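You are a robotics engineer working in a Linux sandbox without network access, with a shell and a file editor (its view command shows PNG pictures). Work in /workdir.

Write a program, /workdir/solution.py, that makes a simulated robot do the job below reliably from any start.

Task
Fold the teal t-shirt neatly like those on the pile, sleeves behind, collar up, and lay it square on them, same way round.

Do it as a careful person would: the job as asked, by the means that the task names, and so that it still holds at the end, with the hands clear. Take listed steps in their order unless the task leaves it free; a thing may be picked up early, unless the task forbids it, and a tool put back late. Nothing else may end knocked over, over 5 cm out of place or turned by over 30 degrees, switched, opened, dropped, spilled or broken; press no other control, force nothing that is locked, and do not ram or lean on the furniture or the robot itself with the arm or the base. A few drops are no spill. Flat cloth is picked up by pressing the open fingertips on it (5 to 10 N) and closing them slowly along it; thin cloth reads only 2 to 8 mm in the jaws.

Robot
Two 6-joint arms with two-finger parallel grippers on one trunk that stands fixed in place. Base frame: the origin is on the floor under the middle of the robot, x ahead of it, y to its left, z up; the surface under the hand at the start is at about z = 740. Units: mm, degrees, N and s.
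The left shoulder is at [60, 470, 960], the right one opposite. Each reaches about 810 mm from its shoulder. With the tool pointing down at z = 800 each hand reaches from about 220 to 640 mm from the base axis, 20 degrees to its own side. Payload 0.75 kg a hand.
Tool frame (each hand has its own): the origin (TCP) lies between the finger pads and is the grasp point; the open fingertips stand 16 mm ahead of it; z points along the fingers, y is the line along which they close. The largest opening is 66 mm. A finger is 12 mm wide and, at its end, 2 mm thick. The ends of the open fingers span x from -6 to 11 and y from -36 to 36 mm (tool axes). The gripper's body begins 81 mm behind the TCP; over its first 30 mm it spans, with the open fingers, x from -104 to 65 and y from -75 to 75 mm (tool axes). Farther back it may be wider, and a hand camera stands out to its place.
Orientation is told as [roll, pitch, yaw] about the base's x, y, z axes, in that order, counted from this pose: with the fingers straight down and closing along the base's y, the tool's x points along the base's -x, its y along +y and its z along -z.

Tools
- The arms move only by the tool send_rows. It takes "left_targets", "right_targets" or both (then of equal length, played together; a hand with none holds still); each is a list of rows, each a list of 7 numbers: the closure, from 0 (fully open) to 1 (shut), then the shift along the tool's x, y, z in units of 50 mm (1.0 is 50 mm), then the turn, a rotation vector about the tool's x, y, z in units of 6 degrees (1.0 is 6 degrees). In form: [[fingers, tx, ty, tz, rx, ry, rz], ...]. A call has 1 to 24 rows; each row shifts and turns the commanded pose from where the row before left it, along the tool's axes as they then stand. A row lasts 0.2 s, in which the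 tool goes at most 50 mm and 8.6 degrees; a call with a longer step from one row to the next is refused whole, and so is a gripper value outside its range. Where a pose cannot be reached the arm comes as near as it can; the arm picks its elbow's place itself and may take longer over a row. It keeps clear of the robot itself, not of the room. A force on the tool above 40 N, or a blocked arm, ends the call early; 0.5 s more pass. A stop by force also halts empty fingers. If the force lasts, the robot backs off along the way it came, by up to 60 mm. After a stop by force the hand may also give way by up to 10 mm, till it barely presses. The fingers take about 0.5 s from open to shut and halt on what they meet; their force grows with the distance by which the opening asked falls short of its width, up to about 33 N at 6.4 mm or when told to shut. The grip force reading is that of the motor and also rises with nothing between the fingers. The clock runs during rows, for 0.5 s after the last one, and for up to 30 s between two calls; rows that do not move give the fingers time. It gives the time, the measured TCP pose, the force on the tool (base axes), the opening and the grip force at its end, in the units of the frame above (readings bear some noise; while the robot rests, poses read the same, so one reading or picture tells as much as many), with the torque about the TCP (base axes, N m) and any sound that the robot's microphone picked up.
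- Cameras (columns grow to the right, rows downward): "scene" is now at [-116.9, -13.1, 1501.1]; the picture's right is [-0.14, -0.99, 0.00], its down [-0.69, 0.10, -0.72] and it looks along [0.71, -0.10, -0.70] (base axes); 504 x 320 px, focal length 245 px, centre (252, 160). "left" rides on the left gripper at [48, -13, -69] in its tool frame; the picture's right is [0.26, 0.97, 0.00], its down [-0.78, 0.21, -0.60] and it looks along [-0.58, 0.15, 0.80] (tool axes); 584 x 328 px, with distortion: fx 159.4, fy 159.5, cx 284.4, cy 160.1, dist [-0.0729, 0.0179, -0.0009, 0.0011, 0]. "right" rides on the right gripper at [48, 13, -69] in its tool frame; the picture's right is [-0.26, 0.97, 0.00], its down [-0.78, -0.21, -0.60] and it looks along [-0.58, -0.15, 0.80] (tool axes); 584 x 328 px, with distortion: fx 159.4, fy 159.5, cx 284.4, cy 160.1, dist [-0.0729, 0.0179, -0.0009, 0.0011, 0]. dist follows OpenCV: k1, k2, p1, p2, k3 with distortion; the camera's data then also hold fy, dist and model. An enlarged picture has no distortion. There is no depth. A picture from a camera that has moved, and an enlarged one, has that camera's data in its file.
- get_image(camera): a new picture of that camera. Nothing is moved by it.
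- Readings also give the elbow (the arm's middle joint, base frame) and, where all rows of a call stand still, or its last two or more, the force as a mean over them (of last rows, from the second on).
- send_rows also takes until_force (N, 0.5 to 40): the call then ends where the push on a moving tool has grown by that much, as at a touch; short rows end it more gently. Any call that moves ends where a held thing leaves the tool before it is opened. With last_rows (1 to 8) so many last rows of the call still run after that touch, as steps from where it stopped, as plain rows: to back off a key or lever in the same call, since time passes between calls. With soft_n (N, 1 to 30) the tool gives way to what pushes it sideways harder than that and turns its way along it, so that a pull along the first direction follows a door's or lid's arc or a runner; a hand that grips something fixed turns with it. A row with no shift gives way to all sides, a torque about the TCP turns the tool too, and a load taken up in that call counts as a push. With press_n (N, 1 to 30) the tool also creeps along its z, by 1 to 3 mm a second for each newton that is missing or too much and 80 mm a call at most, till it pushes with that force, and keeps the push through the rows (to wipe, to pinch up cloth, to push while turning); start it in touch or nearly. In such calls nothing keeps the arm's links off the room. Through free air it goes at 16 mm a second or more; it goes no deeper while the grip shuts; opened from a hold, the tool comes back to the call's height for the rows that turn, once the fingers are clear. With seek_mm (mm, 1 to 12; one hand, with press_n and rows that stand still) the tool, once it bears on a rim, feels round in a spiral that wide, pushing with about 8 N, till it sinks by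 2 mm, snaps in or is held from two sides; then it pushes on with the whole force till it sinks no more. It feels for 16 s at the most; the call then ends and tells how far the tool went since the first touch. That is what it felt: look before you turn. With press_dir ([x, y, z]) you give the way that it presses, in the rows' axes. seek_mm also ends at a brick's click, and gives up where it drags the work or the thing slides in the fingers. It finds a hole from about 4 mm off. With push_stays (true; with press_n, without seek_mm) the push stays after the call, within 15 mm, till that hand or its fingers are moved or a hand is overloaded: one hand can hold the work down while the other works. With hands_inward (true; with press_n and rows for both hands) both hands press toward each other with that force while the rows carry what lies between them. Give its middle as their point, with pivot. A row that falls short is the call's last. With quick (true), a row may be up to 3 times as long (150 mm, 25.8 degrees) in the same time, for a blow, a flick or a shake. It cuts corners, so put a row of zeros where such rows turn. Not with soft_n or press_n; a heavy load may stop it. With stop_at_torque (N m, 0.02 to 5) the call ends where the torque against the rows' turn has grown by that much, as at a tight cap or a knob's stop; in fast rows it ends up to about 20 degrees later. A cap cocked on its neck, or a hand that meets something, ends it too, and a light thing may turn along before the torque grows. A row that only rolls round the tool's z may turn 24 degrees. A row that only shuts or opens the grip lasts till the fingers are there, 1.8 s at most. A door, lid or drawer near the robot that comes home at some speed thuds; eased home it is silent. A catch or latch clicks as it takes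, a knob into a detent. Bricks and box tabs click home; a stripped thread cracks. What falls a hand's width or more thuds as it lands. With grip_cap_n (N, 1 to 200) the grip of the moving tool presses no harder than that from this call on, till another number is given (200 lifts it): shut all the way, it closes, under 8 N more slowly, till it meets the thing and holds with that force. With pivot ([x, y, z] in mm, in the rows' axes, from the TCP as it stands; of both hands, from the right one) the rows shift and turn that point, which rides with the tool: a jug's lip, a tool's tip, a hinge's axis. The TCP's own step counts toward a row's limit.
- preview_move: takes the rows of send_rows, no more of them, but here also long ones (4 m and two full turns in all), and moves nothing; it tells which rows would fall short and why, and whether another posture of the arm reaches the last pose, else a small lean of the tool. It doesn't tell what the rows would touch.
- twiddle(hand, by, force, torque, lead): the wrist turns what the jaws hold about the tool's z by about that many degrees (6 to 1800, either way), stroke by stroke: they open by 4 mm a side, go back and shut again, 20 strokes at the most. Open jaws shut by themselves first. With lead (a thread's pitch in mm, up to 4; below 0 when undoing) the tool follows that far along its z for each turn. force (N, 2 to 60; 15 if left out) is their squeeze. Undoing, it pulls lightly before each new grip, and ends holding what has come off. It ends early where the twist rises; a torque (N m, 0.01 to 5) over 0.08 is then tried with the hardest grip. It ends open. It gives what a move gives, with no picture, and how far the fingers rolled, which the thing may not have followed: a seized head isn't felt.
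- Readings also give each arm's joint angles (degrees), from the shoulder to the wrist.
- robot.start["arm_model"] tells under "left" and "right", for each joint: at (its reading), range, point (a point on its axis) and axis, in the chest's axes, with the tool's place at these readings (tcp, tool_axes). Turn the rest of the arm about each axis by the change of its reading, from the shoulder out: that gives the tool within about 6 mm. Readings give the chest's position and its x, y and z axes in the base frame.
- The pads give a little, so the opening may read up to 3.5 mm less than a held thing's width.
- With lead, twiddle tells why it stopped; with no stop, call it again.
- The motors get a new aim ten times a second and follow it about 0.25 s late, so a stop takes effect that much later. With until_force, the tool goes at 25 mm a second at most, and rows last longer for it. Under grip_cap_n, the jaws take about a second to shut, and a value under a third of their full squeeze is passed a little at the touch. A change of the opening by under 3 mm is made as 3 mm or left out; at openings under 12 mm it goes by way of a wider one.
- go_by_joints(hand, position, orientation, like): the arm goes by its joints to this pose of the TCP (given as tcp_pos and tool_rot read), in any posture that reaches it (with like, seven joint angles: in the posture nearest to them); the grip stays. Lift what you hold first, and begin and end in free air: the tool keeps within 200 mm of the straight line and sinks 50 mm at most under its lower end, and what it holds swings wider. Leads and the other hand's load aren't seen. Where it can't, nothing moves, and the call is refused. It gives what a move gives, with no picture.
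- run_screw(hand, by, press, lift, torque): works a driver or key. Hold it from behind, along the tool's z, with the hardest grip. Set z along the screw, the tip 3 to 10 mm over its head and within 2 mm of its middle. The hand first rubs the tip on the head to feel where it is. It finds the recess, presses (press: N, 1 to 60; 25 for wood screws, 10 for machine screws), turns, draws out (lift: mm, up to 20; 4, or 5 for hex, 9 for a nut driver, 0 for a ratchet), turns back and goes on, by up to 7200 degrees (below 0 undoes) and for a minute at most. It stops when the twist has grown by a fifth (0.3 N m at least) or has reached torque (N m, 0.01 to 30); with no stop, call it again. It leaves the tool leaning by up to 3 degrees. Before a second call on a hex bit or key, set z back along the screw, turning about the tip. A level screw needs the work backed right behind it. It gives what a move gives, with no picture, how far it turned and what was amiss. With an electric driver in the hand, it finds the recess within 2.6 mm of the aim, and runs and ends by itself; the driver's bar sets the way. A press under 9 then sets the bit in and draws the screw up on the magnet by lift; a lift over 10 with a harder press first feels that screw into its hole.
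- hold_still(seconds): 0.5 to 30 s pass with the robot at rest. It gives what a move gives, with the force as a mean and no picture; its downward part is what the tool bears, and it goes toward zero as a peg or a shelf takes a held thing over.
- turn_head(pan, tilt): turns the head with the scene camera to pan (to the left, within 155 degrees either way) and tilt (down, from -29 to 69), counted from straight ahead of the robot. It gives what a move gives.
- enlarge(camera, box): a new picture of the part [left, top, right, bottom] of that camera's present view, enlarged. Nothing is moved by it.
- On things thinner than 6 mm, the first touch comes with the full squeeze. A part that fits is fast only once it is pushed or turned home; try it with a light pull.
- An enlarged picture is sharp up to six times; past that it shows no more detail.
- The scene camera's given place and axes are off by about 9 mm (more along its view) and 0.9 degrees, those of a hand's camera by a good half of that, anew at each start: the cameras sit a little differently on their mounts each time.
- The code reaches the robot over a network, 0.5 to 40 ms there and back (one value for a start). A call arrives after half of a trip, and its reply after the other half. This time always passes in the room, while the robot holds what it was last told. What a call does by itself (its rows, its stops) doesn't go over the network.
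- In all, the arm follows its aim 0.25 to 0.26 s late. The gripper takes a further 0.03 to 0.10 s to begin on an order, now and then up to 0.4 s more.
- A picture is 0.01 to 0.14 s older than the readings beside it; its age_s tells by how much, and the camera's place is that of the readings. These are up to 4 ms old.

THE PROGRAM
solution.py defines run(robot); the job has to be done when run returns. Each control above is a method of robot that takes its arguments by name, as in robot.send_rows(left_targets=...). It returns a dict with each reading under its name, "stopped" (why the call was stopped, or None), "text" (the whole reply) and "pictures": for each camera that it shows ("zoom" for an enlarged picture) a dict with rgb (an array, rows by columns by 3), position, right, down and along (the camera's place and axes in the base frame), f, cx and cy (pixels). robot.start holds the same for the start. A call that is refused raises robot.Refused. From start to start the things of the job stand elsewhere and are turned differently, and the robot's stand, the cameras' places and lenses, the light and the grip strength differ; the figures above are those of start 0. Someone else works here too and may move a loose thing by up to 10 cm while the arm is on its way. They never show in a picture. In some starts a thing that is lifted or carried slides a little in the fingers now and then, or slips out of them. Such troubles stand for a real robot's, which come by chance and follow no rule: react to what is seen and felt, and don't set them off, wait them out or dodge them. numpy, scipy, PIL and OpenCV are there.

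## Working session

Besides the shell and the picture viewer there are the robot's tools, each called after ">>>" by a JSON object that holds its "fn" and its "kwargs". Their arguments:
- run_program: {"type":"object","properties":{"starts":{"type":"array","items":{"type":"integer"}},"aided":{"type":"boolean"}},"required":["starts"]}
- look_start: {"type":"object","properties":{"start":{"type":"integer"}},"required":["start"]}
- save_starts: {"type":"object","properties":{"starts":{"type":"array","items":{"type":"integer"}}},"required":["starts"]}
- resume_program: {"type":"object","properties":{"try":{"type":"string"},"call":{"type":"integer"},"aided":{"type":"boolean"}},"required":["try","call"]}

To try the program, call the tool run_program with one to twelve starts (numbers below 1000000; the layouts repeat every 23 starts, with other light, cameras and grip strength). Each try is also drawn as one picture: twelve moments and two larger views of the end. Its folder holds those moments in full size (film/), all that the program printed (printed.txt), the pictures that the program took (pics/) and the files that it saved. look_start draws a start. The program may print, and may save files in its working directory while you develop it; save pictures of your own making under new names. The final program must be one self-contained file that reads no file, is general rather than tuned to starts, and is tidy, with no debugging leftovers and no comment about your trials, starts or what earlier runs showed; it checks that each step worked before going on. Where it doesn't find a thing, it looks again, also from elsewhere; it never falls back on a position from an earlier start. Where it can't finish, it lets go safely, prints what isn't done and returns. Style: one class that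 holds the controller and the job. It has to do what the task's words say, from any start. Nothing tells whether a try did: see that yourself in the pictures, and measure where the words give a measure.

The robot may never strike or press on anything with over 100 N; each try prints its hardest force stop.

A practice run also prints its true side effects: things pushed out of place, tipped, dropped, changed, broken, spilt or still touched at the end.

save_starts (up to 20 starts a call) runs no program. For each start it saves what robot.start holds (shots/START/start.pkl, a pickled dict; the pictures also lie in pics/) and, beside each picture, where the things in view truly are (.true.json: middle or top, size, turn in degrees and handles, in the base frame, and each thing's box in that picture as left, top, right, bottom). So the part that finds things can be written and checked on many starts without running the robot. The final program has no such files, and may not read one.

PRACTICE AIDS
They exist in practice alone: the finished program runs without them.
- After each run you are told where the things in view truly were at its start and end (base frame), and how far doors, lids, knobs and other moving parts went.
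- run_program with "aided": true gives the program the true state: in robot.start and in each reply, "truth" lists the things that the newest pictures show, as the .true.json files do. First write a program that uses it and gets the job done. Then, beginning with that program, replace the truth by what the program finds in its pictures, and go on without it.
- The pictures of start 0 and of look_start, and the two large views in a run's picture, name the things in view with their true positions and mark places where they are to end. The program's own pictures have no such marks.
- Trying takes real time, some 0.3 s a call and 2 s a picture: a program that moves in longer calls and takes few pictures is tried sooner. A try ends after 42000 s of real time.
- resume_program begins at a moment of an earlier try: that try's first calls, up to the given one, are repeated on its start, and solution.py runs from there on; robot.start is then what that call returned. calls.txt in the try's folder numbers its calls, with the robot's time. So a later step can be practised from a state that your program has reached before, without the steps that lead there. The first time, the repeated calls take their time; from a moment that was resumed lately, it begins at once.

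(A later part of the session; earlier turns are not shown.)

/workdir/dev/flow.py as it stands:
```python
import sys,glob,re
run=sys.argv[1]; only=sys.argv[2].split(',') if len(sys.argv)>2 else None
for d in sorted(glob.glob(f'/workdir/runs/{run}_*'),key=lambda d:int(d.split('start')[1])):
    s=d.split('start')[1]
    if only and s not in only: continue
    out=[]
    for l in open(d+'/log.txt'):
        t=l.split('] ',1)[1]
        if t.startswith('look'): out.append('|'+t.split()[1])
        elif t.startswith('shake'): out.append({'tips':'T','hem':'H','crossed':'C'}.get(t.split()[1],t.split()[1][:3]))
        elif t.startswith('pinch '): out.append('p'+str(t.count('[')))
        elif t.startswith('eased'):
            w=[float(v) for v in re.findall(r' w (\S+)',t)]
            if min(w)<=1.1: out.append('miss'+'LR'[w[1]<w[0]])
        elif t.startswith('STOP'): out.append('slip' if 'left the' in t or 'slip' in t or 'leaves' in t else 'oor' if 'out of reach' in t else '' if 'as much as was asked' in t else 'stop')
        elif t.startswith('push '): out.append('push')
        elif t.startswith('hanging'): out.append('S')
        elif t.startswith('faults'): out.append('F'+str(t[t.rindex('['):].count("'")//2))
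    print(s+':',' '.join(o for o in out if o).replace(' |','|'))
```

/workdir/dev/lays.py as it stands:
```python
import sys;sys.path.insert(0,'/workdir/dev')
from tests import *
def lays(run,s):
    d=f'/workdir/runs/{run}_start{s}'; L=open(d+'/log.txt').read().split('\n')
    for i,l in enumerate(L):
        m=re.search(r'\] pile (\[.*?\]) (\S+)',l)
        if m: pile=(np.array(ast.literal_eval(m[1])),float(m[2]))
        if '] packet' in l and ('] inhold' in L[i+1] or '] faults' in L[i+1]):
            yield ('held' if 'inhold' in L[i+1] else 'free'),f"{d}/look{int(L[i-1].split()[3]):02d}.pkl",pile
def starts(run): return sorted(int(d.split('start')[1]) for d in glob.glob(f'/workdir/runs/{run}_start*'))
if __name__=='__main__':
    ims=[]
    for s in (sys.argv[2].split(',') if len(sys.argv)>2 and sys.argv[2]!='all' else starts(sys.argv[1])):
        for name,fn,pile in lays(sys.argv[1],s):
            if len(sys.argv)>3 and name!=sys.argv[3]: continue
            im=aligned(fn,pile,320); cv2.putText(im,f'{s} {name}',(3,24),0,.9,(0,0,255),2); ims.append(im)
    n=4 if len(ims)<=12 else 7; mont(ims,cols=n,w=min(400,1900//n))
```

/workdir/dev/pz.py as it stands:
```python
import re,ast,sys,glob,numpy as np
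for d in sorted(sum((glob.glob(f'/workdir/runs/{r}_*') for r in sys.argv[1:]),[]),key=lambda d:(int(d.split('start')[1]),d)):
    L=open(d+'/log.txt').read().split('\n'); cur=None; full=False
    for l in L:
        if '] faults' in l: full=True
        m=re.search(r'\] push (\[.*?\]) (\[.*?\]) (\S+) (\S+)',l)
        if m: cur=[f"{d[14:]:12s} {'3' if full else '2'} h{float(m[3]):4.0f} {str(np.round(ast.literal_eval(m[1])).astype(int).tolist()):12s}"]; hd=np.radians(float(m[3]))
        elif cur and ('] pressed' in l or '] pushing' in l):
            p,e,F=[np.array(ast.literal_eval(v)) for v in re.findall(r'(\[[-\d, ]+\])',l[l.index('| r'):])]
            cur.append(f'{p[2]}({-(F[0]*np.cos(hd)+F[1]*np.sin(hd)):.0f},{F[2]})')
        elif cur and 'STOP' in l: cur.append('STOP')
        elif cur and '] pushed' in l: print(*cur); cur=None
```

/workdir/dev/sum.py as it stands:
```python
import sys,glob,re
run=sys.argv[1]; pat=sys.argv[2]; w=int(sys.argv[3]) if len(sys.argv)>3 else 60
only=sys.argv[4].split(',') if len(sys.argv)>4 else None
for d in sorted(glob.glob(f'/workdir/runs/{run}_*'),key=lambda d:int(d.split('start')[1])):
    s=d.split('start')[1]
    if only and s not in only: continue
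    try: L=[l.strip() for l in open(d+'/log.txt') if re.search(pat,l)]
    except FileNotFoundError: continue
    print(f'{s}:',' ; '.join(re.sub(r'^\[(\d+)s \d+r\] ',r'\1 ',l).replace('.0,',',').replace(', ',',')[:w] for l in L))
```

>>> {"fn": "run_program", "kwargs": {"starts": [17,6,33,24,11,12,4,19,10,8,9,15], "aided": true}}

```text
start 17: the program ran to its end; ended at 591 s after 394 calls; force stops 0; side effects: none; picture: runs/037_start17/film.png
truly, at the start (base frame, mm): teal crew t-shirt middle [381.0, 117.0, 768.0], its own corners (two of the hem, then the upper outer ends) [[319.0, 137.0, 742.0], [344.0, 49.0, 742.0], [374.0, 21.0, 741.0], [340.0, 201.0, 741.0]], the middle of its top edge [480.0, 94.0, 742.0], 20% lying open; folded red crew t-shirt middle [469.0, -318.0, 771.0], turned -77.0 degrees; folded blue crew t-shirt middle [483.0, -317.0, 750.0], turned -80.0 degrees
truly, at the end (base frame, mm): teal crew t-shirt middle [392.0, 168.0, 761.0], its own corners (two of the hem, then the upper outer ends) [[261.0, 158.0, 741.0], [428.0, 146.0, 741.0], [507.0, 105.0, 750.0], [269.0, 237.0, 741.0]], the middle of its top edge [440.0, 156.0, 749.0], 25% lying open
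Not done: the t-shirt could not be folded

start 6: the program ran to its end; ended at 472 s after 314 calls; force stops 0; side effects: none; picture: runs/037_start6/film.png
truly, at the start (base frame, mm): teal crew t-shirt middle [325.0, 105.0, 768.0], its own corners (two of the hem, then the upper outer ends) [[267.0, 136.0, 742.0], [277.0, 45.0, 742.0], [301.0, 11.0, 741.0], [299.0, 195.0, 741.0]], the middle of its top edge [419.0, 64.0, 742.0], 20% lying open; folded red crew t-shirt middle [446.0, -388.0, 771.0], turned -72.0 degrees; folded blue crew t-shirt middle [459.0, -388.0, 750.0], turned -74.0 degrees
truly, at the end (base frame, mm): teal crew t-shirt middle [459.0, -390.0, 793.0], its own corners (two of the hem, then the upper outer ends) [[538.0, -318.0, 783.0], [548.0, -375.0, 783.0], [460.0, -344.0, 782.0], [507.0, -411.0, 791.0]], the middle of its top edge [569.0, -351.0, 786.0], 29% lying open; folded red crew t-shirt middle [455.0, -386.0, 771.0], turned -70.0 degrees; folded blue crew t-shirt middle [459.0, -387.0, 750.0], turned -73.0 degrees

start 33: the program ran to its end; ended at 610 s after 416 calls; force stops 0; side effects: none; picture: runs/037_start33/film.png
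truly, at the start (base frame, mm): teal crew t-shirt middle [557.0, 186.0, 768.0], its own corners (two of the hem, then the upper outer ends) [[498.0, 214.0, 742.0], [511.0, 123.0, 742.0], [537.0, 91.0, 741.0], [527.0, 274.0, 741.0]], the middle of its top edge [652.0, 149.0, 742.0], 21% lying open; folded red crew t-shirt middle [542.0, -304.0, 771.0], turned -103.0 degrees; folded blue crew t-shirt middle [550.0, -317.0, 750.0], turned -105.0 degrees
truly, at the end (base frame, mm): teal crew t-shirt middle [584.0, 108.0, 760.0], its own corners (two of the hem, then the upper outer ends) [[512.0, 267.0, 750.0], [547.0, 287.0, 742.0], [519.0, 86.0, 750.0], [540.0, 128.0, 760.0]], the middle of its top edge [622.0, -90.0, 761.0], 31% lying open; yellow wide-footed mug middle [3.0, 737.0, 772.0], turned 30.0 degrees
Not done: the t-shirt could not be folded

start 24: the program ran to its end; ended at 529 s after 351 calls; force stops 0; side effects: none; picture: runs/037_start24/film.png
truly, at the start (base frame, mm): teal crew t-shirt middle [426.0, 18.0, 768.0], its own corners (two of the hem, then the upper outer ends) [[361.0, 27.0, 742.0], [400.0, -55.0, 742.0], [434.0, -78.0, 741.0], [371.0, 94.0, 741.0]], the middle of its top edge [527.0, 10.0, 742.0], 20% lying open; folded red crew t-shirt middle [323.0, -269.0, 771.0], turned -105.0 degrees; folded blue crew t-shirt middle [330.0, -280.0, 750.0], turned -108.0 degrees
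truly, at the end (base frame, mm): teal crew t-shirt middle [330.0, -262.0, 792.0], its own corners (two of the hem, then the upper outer ends) [[439.0, -271.0, 783.0], [421.0, -305.0, 783.0], [373.0, -229.0, 783.0], [329.0, -312.0, 791.0]], the middle of its top edge [440.0, -286.0, 787.0], 28% lying open

start 11: the program ran to its end; ended at 623 s after 404 calls; force stops 0; side effects: none; picture: runs/037_start11/film.png
truly, at the start (base frame, mm): teal crew t-shirt middle [396.0, 158.0, 768.0], its own corners (two of the hem, then the upper outer ends) [[336.0, 185.0, 742.0], [351.0, 95.0, 742.0], [377.0, 63.0, 741.0], [365.0, 246.0, 741.0]], the middle of its top edge [491.0, 122.0, 742.0], 20% lying open; folded red crew t-shirt middle [431.0, -178.0, 771.0], turned -102.0 degrees; folded blue crew t-shirt middle [439.0, -191.0, 750.0], turned -104.0 degrees
truly, at the end (base frame, mm): teal crew t-shirt middle [391.0, 123.0, 749.0], its own corners (two of the hem, then the upper outer ends) [[282.0, 254.0, 793.0], [292.0, -10.0, 773.0], [501.0, -17.0, 761.0], [501.0, 266.0, 756.0]], the middle of its top edge [557.0, 127.0, 742.0], 64% lying open
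Not done: the t-shirt could not be folded

start 12: the program ran to its end; ended at 474 s after 316 calls; force stops 0; side effects: none; picture: runs/037_start12/film.png
truly, at the start (base frame, mm): teal crew t-shirt middle [439.0, 64.0, 768.0], its own corners (two of the hem, then the upper outer ends) [[374.0, 65.0, 742.0], [424.0, -11.0, 742.0], [461.0, -30.0, 741.0], [375.0, 132.0, 741.0]], the middle of its top edge [541.0, 71.0, 742.0], 20% lying open; folded red crew t-shirt middle [327.0, -251.0, 771.0], turned -80.0 degrees; folded blue crew t-shirt middle [341.0, -251.0, 750.0], turned -83.0 degrees
truly, at the end (base frame, mm): teal crew t-shirt middle [330.0, -255.0, 795.0], its own corners (two of the hem, then the upper outer ends) [[418.0, -224.0, 783.0], [426.0, -261.0, 783.0], [369.0, -195.0, 782.0], [356.0, -304.0, 796.0]], the middle of its top edge [445.0, -255.0, 784.0], 26% lying open

start 4: the program ran to its end; ended at 634 s after 420 calls; force stops 0; side effects: none; picture: runs/037_start4/film.png
truly, at the start (base frame, mm): teal crew t-shirt middle [335.0, 49.0, 768.0], its own corners (two of the hem, then the upper outer ends) [[272.0, 66.0, 742.0], [301.0, -21.0, 742.0], [332.0, -48.0, 741.0], [290.0, 131.0, 741.0]], the middle of its top edge [435.0, 30.0, 742.0], 21% lying open; folded red crew t-shirt middle [453.0, -315.0, 771.0], turned -110.0 degrees; folded blue crew t-shirt middle [458.0, -323.0, 750.0], turned -113.0 degrees
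truly, at the end (base frame, mm): teal crew t-shirt middle [393.0, 114.0, 747.0], its own corners (two of the hem, then the upper outer ends) [[527.0, -25.0, 742.0], [216.0, 61.0, 745.0], [243.0, 135.0, 741.0], [559.0, 74.0, 741.0]], the middle of its top edge [368.0, 7.0, 745.0], 50% lying open
Not done: the t-shirt could not be folded

start 19: the program ran to its end; ended at 501 s after 331 calls; force stops 0; side effects: none; picture: runs/037_start19/film.png
truly, at the start (base frame, mm): teal crew t-shirt middle [427.0, 85.0, 768.0], its own corners (two of the hem, then the upper outer ends) [[362.0, 82.0, 742.0], [417.0, 8.0, 742.0], [454.0, -8.0, 741.0], [359.0, 149.0, 741.0]], the middle of its top edge [528.0, 97.0, 742.0], 20% lying open; folded red crew t-shirt middle [470.0, -212.0, 771.0], turned -72.0 degrees; folded blue crew t-shirt middle [483.0, -212.0, 750.0], turned -75.0 degrees
truly, at the end (base frame, mm): teal crew t-shirt middle [481.0, -203.0, 793.0], its own corners (two of the hem, then the upper outer ends) [[566.0, -126.0, 783.0], [563.0, -191.0, 784.0], [494.0, -165.0, 783.0], [529.0, -236.0, 791.0]], the middle of its top edge [586.0, -156.0, 781.0], 28% lying open

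start 10: the program ran to its end; ended at 636 s after 429 calls; force stops 0; side effects: none; picture: runs/037_start10/film.png
truly, at the start (base frame, mm): teal crew t-shirt middle [557.0, 186.0, 768.0], its own corners (two of the hem, then the upper outer ends) [[498.0, 214.0, 742.0], [511.0, 123.0, 742.0], [537.0, 91.0, 741.0], [527.0, 274.0, 741.0]], the middle of its top edge [652.0, 149.0, 742.0], 21% lying open; folded red crew t-shirt middle [542.0, -304.0, 771.0], turned -103.0 degrees; folded blue crew t-shirt middle [550.0, -317.0, 750.0], turned -105.0 degrees
truly, at the end (base frame, mm): teal crew t-shirt middle [498.0, 72.0, 744.0], its own corners (two of the hem, then the upper outer ends) [[282.0, 241.0, 742.0], [268.0, -76.0, 745.0], [627.0, -73.0, 756.0], [587.0, 251.0, 741.0]], the middle of its top edge [692.0, 54.0, 742.0], 91% lying open; yellow wide-footed mug middle [3.0, 737.0, 772.0], turned 30.0 degrees
Not done: the t-shirt could not be folded

start 8: the program ran to its end; ended at 574 s after 379 calls; force stops 0; side effects: none; picture: runs/037_start8/film.png
truly, at the start (base frame, mm): teal crew t-shirt middle [411.0, 115.0, 768.0], its own corners (two of the hem, then the upper outer ends) [[346.0, 117.0, 742.0], [395.0, 39.0, 742.0], [431.0, 20.0, 741.0], [349.0, 184.0, 741.0]], the middle of its top edge [513.0, 119.0, 742.0], 20% lying open; folded red crew t-shirt middle [430.0, -385.0, 771.0], turned -101.0 degrees; folded blue crew t-shirt middle [438.0, -399.0, 750.0], turned -104.0 degrees
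truly, at the end (base frame, mm): teal crew t-shirt middle [392.0, 104.0, 747.0], its own corners (two of the hem, then the upper outer ends) [[546.0, -9.0, 743.0], [244.0, 49.0, 743.0], [213.0, 135.0, 741.0], [558.0, 19.0, 744.0]], the middle of its top edge [357.0, -10.0, 742.0], 52% lying open; folded red crew t-shirt middle [434.0, -390.0, 771.0], turned -89.0 degrees; folded blue crew t-shirt middle [445.0, -386.0, 750.0], turned -92.0 degrees
Not done: the t-shirt could not be folded

start 9: the program ran to its end; ended at 593 s after 396 calls; force stops 0; side effects: crew pile was pushed out of place; picture: runs/037_start9/film.png
truly, at the start (base frame, mm): teal crew t-shirt middle [484.0, 153.0, 768.0], its own corners (two of the hem, then the upper outer ends) [[420.0, 167.0, 742.0], [452.0, 82.0, 742.0], [485.0, 56.0, 741.0], [436.0, 233.0, 741.0]], the middle of its top edge [585.0, 137.0, 742.0], 20% lying open; folded red crew t-shirt middle [391.0, -245.0, 771.0], turned -83.0 degrees; folded blue crew t-shirt middle [404.0, -248.0, 750.0], turned -86.0 degrees
truly, at the end (base frame, mm): teal crew t-shirt middle [392.0, 105.0, 749.0], its own corners (two of the hem, then the upper outer ends) [[291.0, 256.0, 778.0], [291.0, -1.0, 760.0], [514.0, -60.0, 756.0], [459.0, 278.0, 741.0]], the middle of its top edge [564.0, 75.0, 742.0], 69% lying open
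Not done: the t-shirt could not be folded

start 15: the program ran to its end; ended at 503 s after 321 calls; force stops 0; side effects: none; picture: runs/037_start15/film.png
truly, at the start (base frame, mm): teal crew t-shirt middle [349.0, 147.0, 768.0], its own corners (two of the hem, then the upper outer ends) [[284.0, 142.0, 742.0], [340.0, 70.0, 742.0], [378.0, 54.0, 741.0], [280.0, 209.0, 741.0]], the middle of its top edge [450.0, 161.0, 742.0], 21% lying open; folded red crew t-shirt middle [420.0, -285.0, 771.0], turned -60.0 degrees; folded blue crew t-shirt middle [432.0, -290.0, 750.0], turned -63.0 degrees
truly, at the end (base frame, mm): teal crew t-shirt middle [419.0, -277.0, 794.0], its own corners (two of the hem, then the upper outer ends) [[486.0, -204.0, 786.0], [512.0, -259.0, 785.0], [439.0, -226.0, 783.0], [460.0, -313.0, 793.0]], the middle of its top edge [501.0, -198.0, 786.0], 28% lying open
```

```bash
cd /workdir; python3 dev/flow.py 037 | sed 's/ p2//g' | cut -c1-260; python3 dev/sum.py 037 'test|inhold|faults' 520 | sed 's/\([0-9]\.[0-9]\)[0-9]*/\1/g; s/\.[0-9]//g; s/test lay//g'; python3 dev/pz.py 037 | cut -c5-150
```

```text
4: |1 T|2 H|3 oor|4 push|5 S|6|7 F0|8|9 p1|10 T|11 T|12 T|13 H|14 T|15 H|16 C|17 oor|18 T|19 T|20 H|21 oor|22 push|23 push push push
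6: |1 T|2 H|3 oor|4 push|5 S|6|7 F0|8|9 p1|10 T|11 T|12 H|13 T missR|14 T|15 H|16 oor|17 S|18|19 F0 push|20
8: |1 T|2 H|3 oor|4 push|5 S|6|7 F0|8|9 p1|10 T|11 T|12 T|13 T|14 p1|15 T|16 T|17 H|18 H|19 T|20 H|21 oor|22 push
9: |1 T|2 H|3 oor|4 push|5 S|6|7 oor|8 F1|9|10 p1|11 T|12 T|13 T missR|14 T missR|15 T|16 H|17 H|18 T|19 H|20 C|21 oor|22 H|23 H|24
10: |1 p1 missR|2 T|3 H|4 oor|5 push|6 S|7|8 F0|9|10 p1|11 T|12 T|13 T|14 T|15 H|16 C|17 oor|18 T|19 T|20 T|21 T|22 T|23 H|24 push push
11: |1 T|2 H|3 oor|4 push|5 S|6|7|8 F0|9|10 p1|11 T missR|12 T|13 T|14 T|15 H|16 C|17 oor|18 H|19 H|20 H|21 H|22 H|23 H|24
12: |1 T|2 H|3 oor|4 push|5 S|6|7|8 F0|9|10 p1|11 T|12 T|13 T|14 T|15 H|16 oor oor|17 S|18|19|20|21 F0 push|22
15: |1 T|2 H|3 oor|4 push|5 S|6|7 F0|8|9 p1|10 T|11 T slip|12 T|13 H|14 T|15 H|16 oor|17 S|18|19 F0 push|20
17: |1 T|2 H|3 oor|4 push|5 S|6|7 F0|8|9 p1|10 T|11 T|12 T|13 T|14 T|15 H|16 T|17 H|18 T|19 T|20 H|21 T slip oor|22 push
19: |1 T|2 H|3 oor|4 push|5 S|6|7 oor|8 F1|9|10 p1|11 p1|12 T|13 T|14 H|15 T missR|16 T|17 H|18 oor|19 S|20 oor|21 F0 push|22
24: |1 T|2 H|3 oor|4 push|5 S|6|7 F0|8|9 p1|10 T|11 T|12 H|13 T|14 T|15 T|16 T|17 H|18 oor|19 S|20|21 F0 push|22
33: |1 p1 missR|2 T|3 H|4 oor|5 push|6 S|7|8 F0|9|10 p1|11 T|12 T|13 T|14 T|15 T|16 T|17 T|18 T slip oor|19 T|20 T|21 T|22 T|23 push push
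4: 140  [0,0] 0 ; 160 inhold [[7,-8],[10,-9]] 18 ; 168 faults [234,199] edges [[6,-9],[7,1]] fill 85 out 3 wr 16 print 4167 [-33,13] []
6: 150  [0,0] 0 ; 166 inhold [[1,-1],[-0,-7]] 27 ; 179 faults [220,191] edges [[2,-1],[-5,2]] fill 90 out 7 wr 20 print 4256 [-21,7] [] ; 424  [0,0] 0 ; 441 inhold [[10,-7],[16,-13]] 20 ; 450 faults [232,193] edges [[12,-8],[15,-2]] fill 87 out 5 wr 18 print 4201 [-28,9] []
8: 144  [-0,0] 0 ; 163 inhold [[-9,-9],[-1,9]] 20 ; 172 faults [222,200] edges [[-10,-11],[-17,6]] fill 91 out 5 wr 21 print 4053 [-23,10] []
9: 142  [0,0] 0 ; 158 inhold [[18,20],[16,-0]] 25 ; 158  [-3,-8] -12 ; 170 inhold [[9,8],[0,-8]] 23 ; 184 faults [223,180] edges [[8,7],[3,-0]] fill 92 out 1 wr 28 print 4467 [-35,-1] ['it is wrinkled']
10: 160  [0,0] 0 ; 175 inhold [[8,13],[7,-9]] 28 ; 184 faults [216,185] edges [[13,6],[-0,3]] fill 86 out 14 wr 25 print 3873 [-23,-11] []
11: 137  [-0,0] 0 ; 154 inhold [[16,22],[12,-6]] 20 ; 154  [-3,-6] -10 ; 167 inhold [[4,13],[-3,-12]] 15 ; 176 faults [225,168] edges [[5,11],[-0,-5]] fill 89 out 2 wr 18 print 4336 [-27,-1] []
12: 142  [0,0] 0 ; 157 inhold [[20,25],[27,4]] 24 ; 157  [-4,-11] -18 ; 169 inhold [[10,0],[13,-7]] 22 ; 177 faults [240,177] edges [[10,-2],[9,2]] fill 85 out 7 wr 23 print 4556 [-37,-1] [] ; 410  [1,0] 0 ; 425 inhold [[20,10],[28,4]] 30 ; 425  [-4,-5] -18 ; 436 inhold [[13,8],[18,-6]] 20 ; 436  [-7,-6] -24 ; 448 inhold [[10,7],[14,-1]] 21 ; 457 faults [237,176] edges [[10,5],[14,-1]] fill 84 out 4 wr 22 print 4141 [-31,-3] []
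15: 148  [0,0] 0 ; 164 inhold [[12,15],[6,-3]] 26 ; 178 faults [213,183] edges [[16,10],[1,3]] fill 91 out 2 wr 22 print 4076 [-24,-4] [] ; 458  [-0,0] 0 ; 474 inhold [[10,11],[6,-1]] 19 ; 484 faults [216,194] edges [[11,7],[-0,6]] fill 89 out 7 wr 18 print 4215 [-19,7] []
17: 143  [1,0] 0 ; 159 inhold [[2,7],[-5,-1]] 17 ; 173 faults [222,191] edges [[2,5],[-0,8]] fill 92 out 5 wr 15 print 4627 [-22,7] []
19: 146  [1,0] 0 ; 163 inhold [[13,8],[24,-2]] 15 ; 163  [-2,-2] -14 ; 175 inhold [[-17,8],[10,-8]] 23 ; 185 faults [247,193] edges [[-18,7],[3,13]] fill 83 out 17 wr 19 print 4428 [-27,11] ['a part sticks out'] ; 457  [0,0] 0 ; 474 inhold [[14,12],[8,-7]] 25 ; 483 faults [219,189] edges [[13,11],[2,13]] fill 91 out 4 wr 19 print 4017 [-20,10] []
24: 136  [0,0] 0 ; 152 inhold [[10,10],[5,2]] 19 ; 165 faults [226,188] edges [[10,6],[7,10]] fill 91 out 5 wr 17 print 4665 [-33,5] [] ; 485  [0,0] 0 ; 500 inhold [[15,10],[11,0]] 18 ; 514 faults [224,188] edges [[16,9],[12,8]] fill 90 out 4 wr 16 print 4813 [-35,5] []
33: 159  [-0,0] 0 ; 173 inhold [[1,16],[13,-12]] 22 ; 182 faults [232,170] edges [[1,13],[4,-4]] fill 86 out 5 wr 18 print 4007 [-29,-9] []
start4   2 h  69 [380, -386]  745(1,1) 748(2,-1) 747(2,1) 745(3,3) 745(3,2) 745(4,2)
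start4   3 h 207 [522, -159]  762(-0,9) 760(9,4) 765(0,0) 764(0,1)
start4   3 h -46 [318, -216]  743(1,9) 743(1,-1) 744(4,3) 744(5,2)
start4   3 h 237 [478, -206]  761(-9,9) 762(8,3) 762(7,3)
start4   3 h  59 [443, -456]  744(5,11) 746(1,1) 744(2,2) 744(2,2)
start6   2 h 108 [432, -488]  743(2,10) 743(4,1) 743(4,1) 743(3,0) 743(3,2) 744(0,1) 743(1,3) 743(2,0)
start6   3 h 243 [480, -91]   741(-4,5) 741(8,1) 743(5,6) 743(4,2) 743(4,2) 743(4,1) 743(2,1) 743(3,3)
start8   2 h  79 [374, -464]  741(3,7) 741(2,-1) 742(1,1) 742(-0,-1) 745(2,1) 743(9,11) 744(3,4) 744(-0,1)
start8   3 h 228 [537, -113]  742(-5,5) 741(0,0) 742(-3,1) 744(3,8) 745(5,4) 745(4,3) 745(3,3) 745(1,4)
start9   2 h  98 [389, -338]  738(3,13) 737(0,1) 737(1,0) 738(9,10) 738(1,0)
start10  2 h 166 [635, -357]  743(-0,6) 739(6,-1) 747(3,2) 745(6,2) 745(6,2) 745(6,4)
start10  3 h -34 [316, -187]  742(1,10) 743(3,2) 744(3,0) 744(3,4) 745(2,1) 745(2,3)
start10  3 h  69 [544, -423]  742(2,6) 743(5,2) 743(5,4)
start11  2 h  80 [413, -267]  744(4,10) 746(3,2) 746(3,3)
start12  2 h  99 [295, -351]  743(3,11) 743(1,-1) 742(6,6) 742(5,6) 742(2,2)
start12  3 h 252 [307, -61]   740(-2,6) 741(5,3) 742(5,3) 742(3,3) 742(3,3)
start15  2 h 119 [423, -380]  745(1,7) 745(4,3) 745(3,2) 745(3,1) 745(1,1) 745(1,2)
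start15  3 h 266 [343, -48]   740(-1,8) 740(9,1) 740(5,-1) 740(4,-2) 740(3,0) 740(3,0)
start17  2 h 102 [456, -412]  745(1,7) 745(2,1) 745(2,1) 745(1,0) 745(1,0) 746(3,4) 745(2,2)
start17  3 h 256 [458, -45]   743(1,7) 741(9,1) 745(2,1) 739(6,4) 740(5,2) 739(3,4) 739(4,3)
start19  2 h 106 [460, -310]  743(1,5) 742(2,1) 742(1,-2) 742(-1,-1) 742(0,-1)
start19  3 h 268 [418, -44]   740(-7,5) 743(8,4) 746(4,4) 746(4,3) 747(1,4)
start24  2 h  76 [291, -354]  747(-0,2) 744(22,25) 749(2,2) 748(2,2) 748(0,1)
start24  3 h 256 [360, -106]  742(3,8) 742(8,2) 742(4,3) 742(3,2) 742(3,2)
start33  2 h 166 [636, -362]  744(-6,5) 740(9,1) 740(-1,0) 742(8,3) 743(5,2) 743(6,4)
start33  3 h -33 [317, -184]  742(3,9) 743(1,1) 744(-1,4) 744(1,4) 745(3,1) 745(2,2)
start33  3 h  65 [530, -439]  743(3,8) 743(3,4) 743(4,2) 743(2,1)
```

```bash
cd /workdir; cat dev/looks.py; python3 dev/lays.py 037 all free
```

```text
import sys;sys.path.insert(0,'/workdir/dev')
from off import *
def one(fn,x=(200,740),y=(-200,380),gain=230,auto=0):
    pic,mount,white,T,z=pickle.load(open(fn,'rb')); f=folder(mount,white); v=f.from_above(pic,z)
    m=f.blob(f.teal(v)); c=f.points(m).mean(0)
    if auto: x=(c[0]-auto,c[0]+auto); y=(c[1]-auto,c[1]+auto)
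    elif c[1]<-60 or c[1]>230: y=(c[1]-290,c[1]+290)
    v=v*np.clip(.42/np.median(v[m][:,1]),1,2)
    return draw(v,x,y,text=re.sub(r'.*start(\d+)/look(\d+).*',r'\1:\2',fn),gain=gain)
if __name__=='__main__':
    run=sys.argv[1]; w=int(sys.argv[3]); sel=sys.argv[4] if len(sys.argv)>4 else ':'
    starts=sys.argv[2].split(',') if sys.argv[2]!='all' else sorted((d.split('start')[1] for d in glob.glob(f'/workdir/runs/{run}_*')),key=int)
    auto=int(sys.argv[6]) if len(sys.argv)>6 else 0
    rows=[[one(fn,auto=auto) for fn in eval(f"sorted(glob.glob('/workdir/runs/{run}_start{s}/look*.pkl'))[{sel}]")] for s in starts]
    if len(sys.argv)>5: mont([i for r in rows for i in r],cols=int(sys.argv[5]),w=w)
    else:
        n=max(map(len,rows)); mont([im for r in rows for im in r+[r[0]*0]*(n-len(r))],cols=n,w=w)
```

View /workdir/pics/a.png

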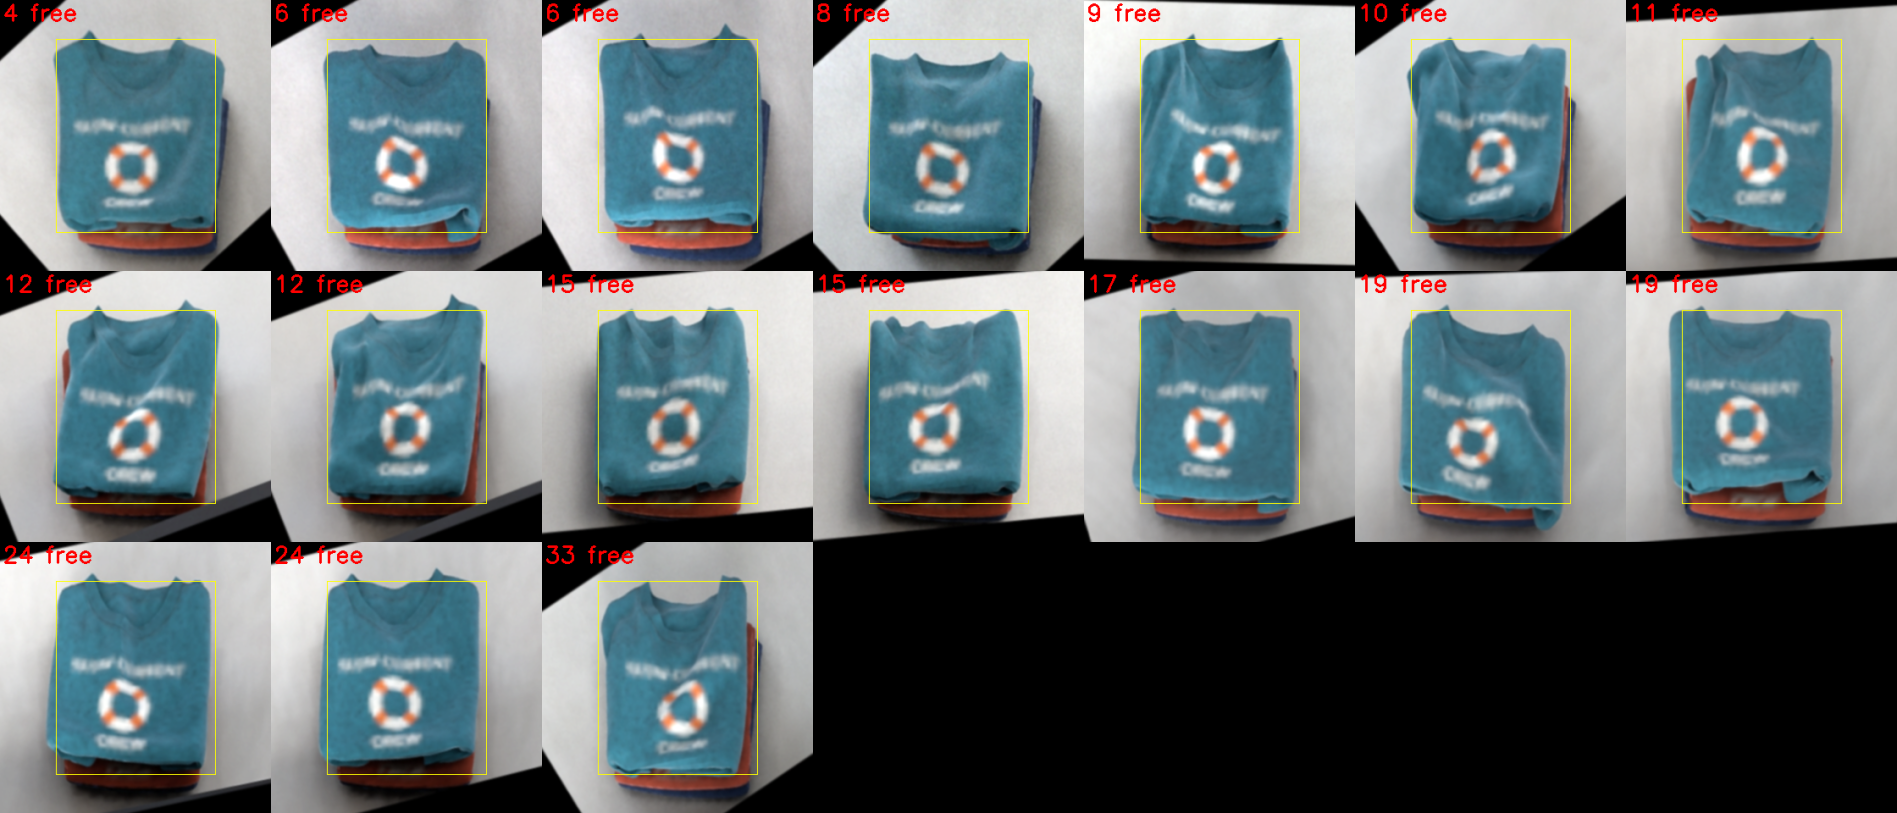

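```bash
cd /workdir; ls; ls dev dev/src; wc -l dev/src/*; cat dev/src/a_head.py dev/src/b_move.py
```

```text
__pycache__
dev
pics
runs
shots
solution.py
start0
dev:
bias.py
build.sh
c1.py
cal32.py
cal32b.py
decide.py
e1.py
e10.py
e11.py
e2.py
e3.py
e4.py
e5.py
e6.py
e7.py
e8.py
e9.py
feas.py
fin.py
first.py
flap.py
flow.py
flt.py
h.py
hang.py
held.py
hrect.py
inhold.py
lays.py
lib.py
looks.py
m1.py
mock.py
mock2.py
mont.py
neat.py
off.py
ortho.py
plan.py
pushes.py
pz.py
rel.py
rev.py
roll.py
sdat.py
seq.py
shear.py
shear2.py
show.sh
src
src_025
src_026
src_027
src_030
src_031
src_033
src_035
src_036
strip.py
sum.py
t32.py
tang.py
tests.py
tfin.py
top.py
vis.py
x.sh
x1.py
xdat.py

dev/src:
a_head.py
b_move.py
c_see.py
d_pile.py
e_shirt.py
f_hold.py
g_job.py
  151 dev/src/a_head.py
   67 dev/src/b_move.py
  144 dev/src/c_see.py
  138 dev/src/d_pile.py
  114 dev/src/e_shirt.py
  135 dev/src/f_hold.py
  249 dev/src/g_job.py
  998 total
"""Folds the teal t-shirt and lays it on the pile of folded shirts.

Lengths are in mm and angles in degrees, in the base frame. A hand's place is that of its
fingertips. Left and right of the shirt are as seen with its front up and its collar far.
"""
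import itertools
import re
from contextlib import suppress
from types import SimpleNamespace
import time  #DEV

import cv2
import numpy as np
from scipy.ndimage import map_coordinates
from scipy.optimize import least_squares
from scipy.spatial.transform import Rotation

HANDS = ('left', 'right')
SIDE = {'left': 1., 'right': -1.}
SHOULDER = {'left': np.array([60., 470., 960.]), 'right': np.array([60., -470., 960.])}
PARK = {'left': np.array([300., 640., 1034.]), 'right': np.array([300., -640., 1034.])}
DOWN = np.diag([-1., 1., -1.])      # tool axes with the fingers straight down
TIP = 16.                           # from the TCP to the fingertips
WRIST = 216.                        # from the wrist to the fingertips
ARM = 606.                          # from the shoulder to the wrist, stretched out
JAWS = 66.
GRIPPER = np.array(list(itertools.product((-104., 65.), (-75., 75.), (-97., -130.))))    # its body, from the fingertips
TABLE = 740.
NEAREST = 232.                      # fingertips stay this far ahead, clear of the robot's deck
HEAD_POSES = ((0., 50.), (-25., 55.), (25., 55.), (0., 62.))
MAP_ORIGIN = np.array([140., -620.])    # views from above: row = x, column = y, 1 mm a pixel
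MAP_SHAPE = (760, 1240)
PILE_HEIGHT = 42.
PILE_SIZE = np.array([229., 189.])
PILE_GYRATION = 105.
STAND_OFF = 38.                     # from where a pushing hand comes down to where it meets the pile
PACKET_LEVEL = TABLE + PILE_HEIGHT + 18     # where the folded shirt is widest when it lies on the pile
PARALLAX = 12.                      # its lowest layers seem to reach this much nearer than they do
BODY = 156.                         # half the width of the shirt's body
FOLD = 90.                          # from the shirt's centre line to each side fold
HEM = -293.                         # along the shirt, from the middle of its print
CREASE = -73.                       # where the hands lift the shirt to halve it
HALVED = -86.                       # where the rounded edge of that fold then lies
COLLAR = 133.
SHOULDER_LINE = ((0, 40, 52, 132, 160), (COLLAR - 13, COLLAR - 8, COLLAR, COLLAR - 33, COLLAR - 42))
# The hands' way over the pile: how far left of its middle and how high. Going right, the hanging shirt is drawn
# over the pile's edge, which smooths it and tucks its right side under; coming back lays its front on top.
LAY = (((215, 205), (120, 140)), ((20, 145),), ((-113, 190), (-113, 140)), ((-60, 124), (15, 56), (32, 42), (76, 22)))
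LIFT = ((45, 150), (75, 300))
STEPS = 30                          # looks and moves for one fold, at most
ATTEMPTS = 3
STEPS, ATTEMPTS = 13, 2  #DEV


def run(robot):
    ShirtFolder(robot).run()


class ShirtFolder:
    def __init__(self, robot):
        self.robot = robot
        self.reply = robot.start
        self.aim = {h: self.measured(h) for h in HANDS}
        self.opening = {h: JAWS for h in HANDS}
        self.yaw = {}                   # of each holding hand, from the line between the hands
        self.misses = 0
        self.ends = []                  # where the shirt was last let go, the newer tip first
        self.head = None
        self.overview = None
        self.mount = np.zeros(6)
        self.white = np.ones(3)
        self.table = np.ones(MAP_SHAPE, bool)
        self.near = NEAREST
        self.pile = None                # its middle and the azimuth of its collar
        self.home = None                # the same before it was first pushed
        self.t0 = time.time(); self.truth = []; self.shots = 0  #DEV

    def log(self, *a):  #DEV
        a = [np.round(v, 1).tolist() if isinstance(v, (np.ndarray, np.floating, float)) else v for v in a]  #DEV
        with open('log.txt', 'a') as f: print(f"[{self.reply['time_s']:.0f}s {time.time() - self.t0:.0f}r]", *a, file=f)  #DEV

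    def say(self, tag):  #DEV
        self.log(tag, *[f"| {h[0]} {np.round(self.measured(h)[0]).astype(int).tolist()} err {np.round(self.measured(h)[0] - self.aim[h][0]).astype(int).tolist()} F {np.round(self.reply[h + '_contact_force']).astype(int).tolist()} w {self.reply[h + '_grip_width']} g {self.reply[h + '_gripper_force']:.0f}" for h in HANDS])  #DEV

    def true(self, name):  #DEV
        return next(({k: np.array(v).tolist() for k, v in t.items() if k in ('centre', 'yaw', 'own_corners', 'neck', 'lies_open', 'top_z', 'corners')} for t in self.truth if name in t['name']), None)  #DEV

    def inspect(self):  #DEV
        import pickle; middle, azimuth = self.pile; shots = []  #DEV
        for along in (-108, 108):  #DEV
            eye = np.r_[middle + along * self.way(azimuth) - 15 * self.way(azimuth + 90), 1040]; place, axes = eye - [0, 0, 85], self.tool(azimuth, -12)  #DEV
            for _ in range(3): axes = self.pose('right', place, self.tool(azimuth, -12))[1]; place = eye - axes @ [48, 13, -85]  #DEV
            self.move({'right': (place, axes)}); shots.append(self.robot.enlarge(camera='right', box=[130, 0, 440, 260])['pictures']['zoom'])  #DEV
        pickle.dump((shots, self.pile), open('top.pkl', 'wb')); self.park(['right'])  #DEV

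    def sketch(self, tag, view, points=(), lines=()):  #DEV
        im = np.clip(view * 215, 0, 255).astype(np.uint8)[:, :, ::-1].copy()  #DEV
        px = lambda p: tuple(int(v) for v in (np.asarray(p)[:2] - MAP_ORIGIN)[::-1])  #DEV
        for l in lines: cv2.polylines(im, [np.array([px(p) for p in l])], True, (0, 255, 255), 1)  #DEV
        for p in points: cv2.circle(im, px(p), 5, (0, 0, 255), -1)  #DEV
        self.shots += 1; cv2.imwrite(f'v{self.shots:02d}_{tag}.jpg', im[::-1, ::-1])  #DEV

    # ---------------------------------------------------------------- geometry

    @staticmethod
    def way(azimuth):
        return np.array([np.cos(np.radians(azimuth)), np.sin(np.radians(azimuth))])

    @staticmethod
    def azimuth(vector):
        return float(np.degrees(np.arctan2(vector[1], vector[0])))

    @staticmethod
    def wrap(angle, period=360.):
        return (angle + period / 2) % period - period / 2

    def frame(self, azimuth):
        """Rows: the given direction and the one to its left."""
        return np.array([self.way(azimuth), self.way(azimuth + 90)])

    def tilt(self, toward, angle):
        """The turn that makes fingers which point down point toward an azimuth."""
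        return Rotation.from_rotvec(np.array([*self.way(toward - 90), 0]) * np.radians(angle)).as_matrix()

    def tool(self, yaw, lean=0.):
        """Tool axes for jaws that close level and across the azimuth yaw."""
        return self.tilt(yaw, lean) @ Rotation.from_euler('z', yaw, degrees=True).as_matrix() @ DOWN

    @staticmethod
    def strain(hand, place, fingers):
        """How far the arm is past its limits with the fingers pointing these ways; below 0 it is at ease."""
        wrist = place - WRIST * fingers - SHOULDER[hand]
        level, length = np.linalg.norm(wrist[..., :2], axis=-1), np.linalg.norm(wrist, axis=-1)
        rise, elbow = np.degrees([np.arctan2(wrist[..., 2], level), np.arccos(np.minimum(1, length / ARM))])
        dip = np.degrees(np.arctan2(-fingers[..., 2], (fingers[..., :2] * wrist[..., :2]).sum(-1) / level))
        bend = dip + rise - elbow
        return np.max([length - ARM + 18, 4 * (12.5 - rise - elbow), 2 * (14 - bend), 2 * (bend - 120)], 0)

    def gap(self, poses):
        """The room between the two grippers' bodies."""
        left, right = (place + GRIPPER @ axes.T for place, axes in (poses[h] for h in HANDS))
        ways = self.way(np.arange(0, 360, 5))
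        return ((left[:, :2] @ ways).min(0) - (right[:, :2] @ ways).max(0)).max()

    def pose(self, hand, place, axes):
        """The asked pose, with the tool tilted from or toward the shoulder as far as the arm needs."""
        place, angles = np.array(place, float), np.arange(-45, 88)
        tilts = self.tilt(self.azimuth(place - SHOULDER[hand]), angles[:, None]) @ axes
        strain = np.maximum(self.strain(hand, place, tilts[..., 2]), 1000 * (tilts[:, 2, 2] + .05))
        return place, tilts[np.argmin(100 * strain.clip(0) + np.abs(angles))]

    # ---------------------------------------------------------------- moving

    def measured(self, hand):
        axes = Rotation.from_euler('xyz', self.reply[hand + '_tool_rot'], degrees=True).as_matrix() @ DOWN
        return np.array(self.reply[hand + '_tcp_pos']) + TIP * axes[:, 2], axes

    def move(self, *legs, step=48., rows=1, opening=None, gently=False, **options):
        """Goes through the legs, each a dict of hand: pose. False if the robot stopped early or fell well short."""
        hands = [h for h in HANDS if any(h in leg for leg in legs)]
        at = {h: (self.aim[h][0] - TIP * self.aim[h][1][:, 2], self.aim[h][1]) for h in hands}
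        table = {h: [] for h in hands}
        for leg in legs:
            self.aim.update(leg)
            shift = {h: self.aim[h][0] - TIP * self.aim[h][1][:, 2] - at[h][0] for h in hands}
            turn = {h: Rotation.from_matrix(at[h][1].T @ self.aim[h][1]).as_rotvec() for h in hands}
            count = int(np.ceil(max(rows, *(np.linalg.norm(v) / step for v in shift.values()),
                                    *(np.degrees(np.linalg.norm(v)) / 8.4 / max(1, step / 50) for v in turn.values()))))
            for h, _ in itertools.product(hands, range(count)):
                place, axes = at[h]
                table[h].append(np.r_[axes.T @ shift[h] / 50, np.degrees(turn[h]) / 6] / count)
                at[h] = place + shift[h] / count, axes @ Rotation.from_rotvec(turn[h] / count).as_matrix()
        for h in hands:
            before, self.opening[h] = self.opening[h], self.opening[h] if opening is None else opening
            openings = np.linspace(before if gently else self.opening[h], self.opening[h], len(table[h]) + 1)[1:]
            table[h] = np.c_[1 - openings / JAWS, table[h]].tolist()
        shortfalls = []
        for first in range(0, len(table[hands[0]]), 24):
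            self.reply = self.robot.send_rows(**{h + '_targets': table[h][first:first + 24] for h in hands}, **options)
            shortfalls += map(float, re.findall(r'short by ([\d.]+) mm', self.reply['text']))
            if self.reply['stopped'] or 'out of reach' in self.reply['text']: self.log('STOP', (self.reply['stopped'] or '')[:110], [l[:150] for l in self.reply['text'].split('\n') if 'out of reach' in l])  #DEV
            failed = self.reply['stopped'] or max(shortfalls, default=0) > 12
            if failed:
                break
        if failed or shortfalls:
            self.aim.update({h: self.measured(h) for h in hands})
        return not failed

    def shifted(self, hands, by):
        return {h: (self.aim[h][0] + by, self.aim[h][1]) for h in hands}

    def park(self, hands=HANDS):
        """Lifts the hands and takes them out of the camera's way."""
        raised = {h: self.pose(h, np.maximum(self.aim[h][0], [-np.inf, -np.inf, TABLE + 150]), self.aim[h][1]) for h in hands}
        self.move(raised, {h: (PARK[h], DOWN) for h in hands})
        for h in hands:
            with suppress(self.robot.Refused):
                self.reply = self.robot.go_by_joints(hand=h, position=(PARK[h] + [0, 0, TIP]).tolist(), orientation=[0, 0, 0])
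                self.aim[h] = PARK[h], DOWN

    def touch_down(self, goals, opening, force):
        """Sets the fingertips down at the goals, hand: (place, axes), and presses."""
        poses = {h: self.pose(h, *goal) for h, goal in goals.items()}
        self.move({h: self.pose(h, place + [0, 0, 130], axes) for h, (place, axes) in poses.items()},
                  {h: (place + [0, 0, 40], axes) for h, (place, axes) in poses.items()}, opening=opening)
        lag = {h: np.clip(self.aim[h][0] - self.measured(h)[0], -12, 12) * [1, 1, 0] for h in goals}
        self.move({h: (place + lag[h] + [0, 0, 7 + 14 * np.linalg.norm(axes[:2, 2])], axes) for h, (place, axes) in poses.items()}, rows=3)
        self.say('near')  #DEV
        for _ in range(6):
            heights = {h: self.measured(h)[0][2] for h in goals}
            self.move(self.shifted(goals, [0, 0, -2.5]), rows=3, press_n=force)
            for h in goals:
                place, axes = self.aim[h]
                self.aim[h] = place + axes[:, 2] * (self.measured(h)[0][2] - 2 - place[2]) / axes[2, 2], axes
            if all(heights[h] - self.measured(h)[0][2] < 4 for h in goals):
                break
        self.say('pressed')  #DEV
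```

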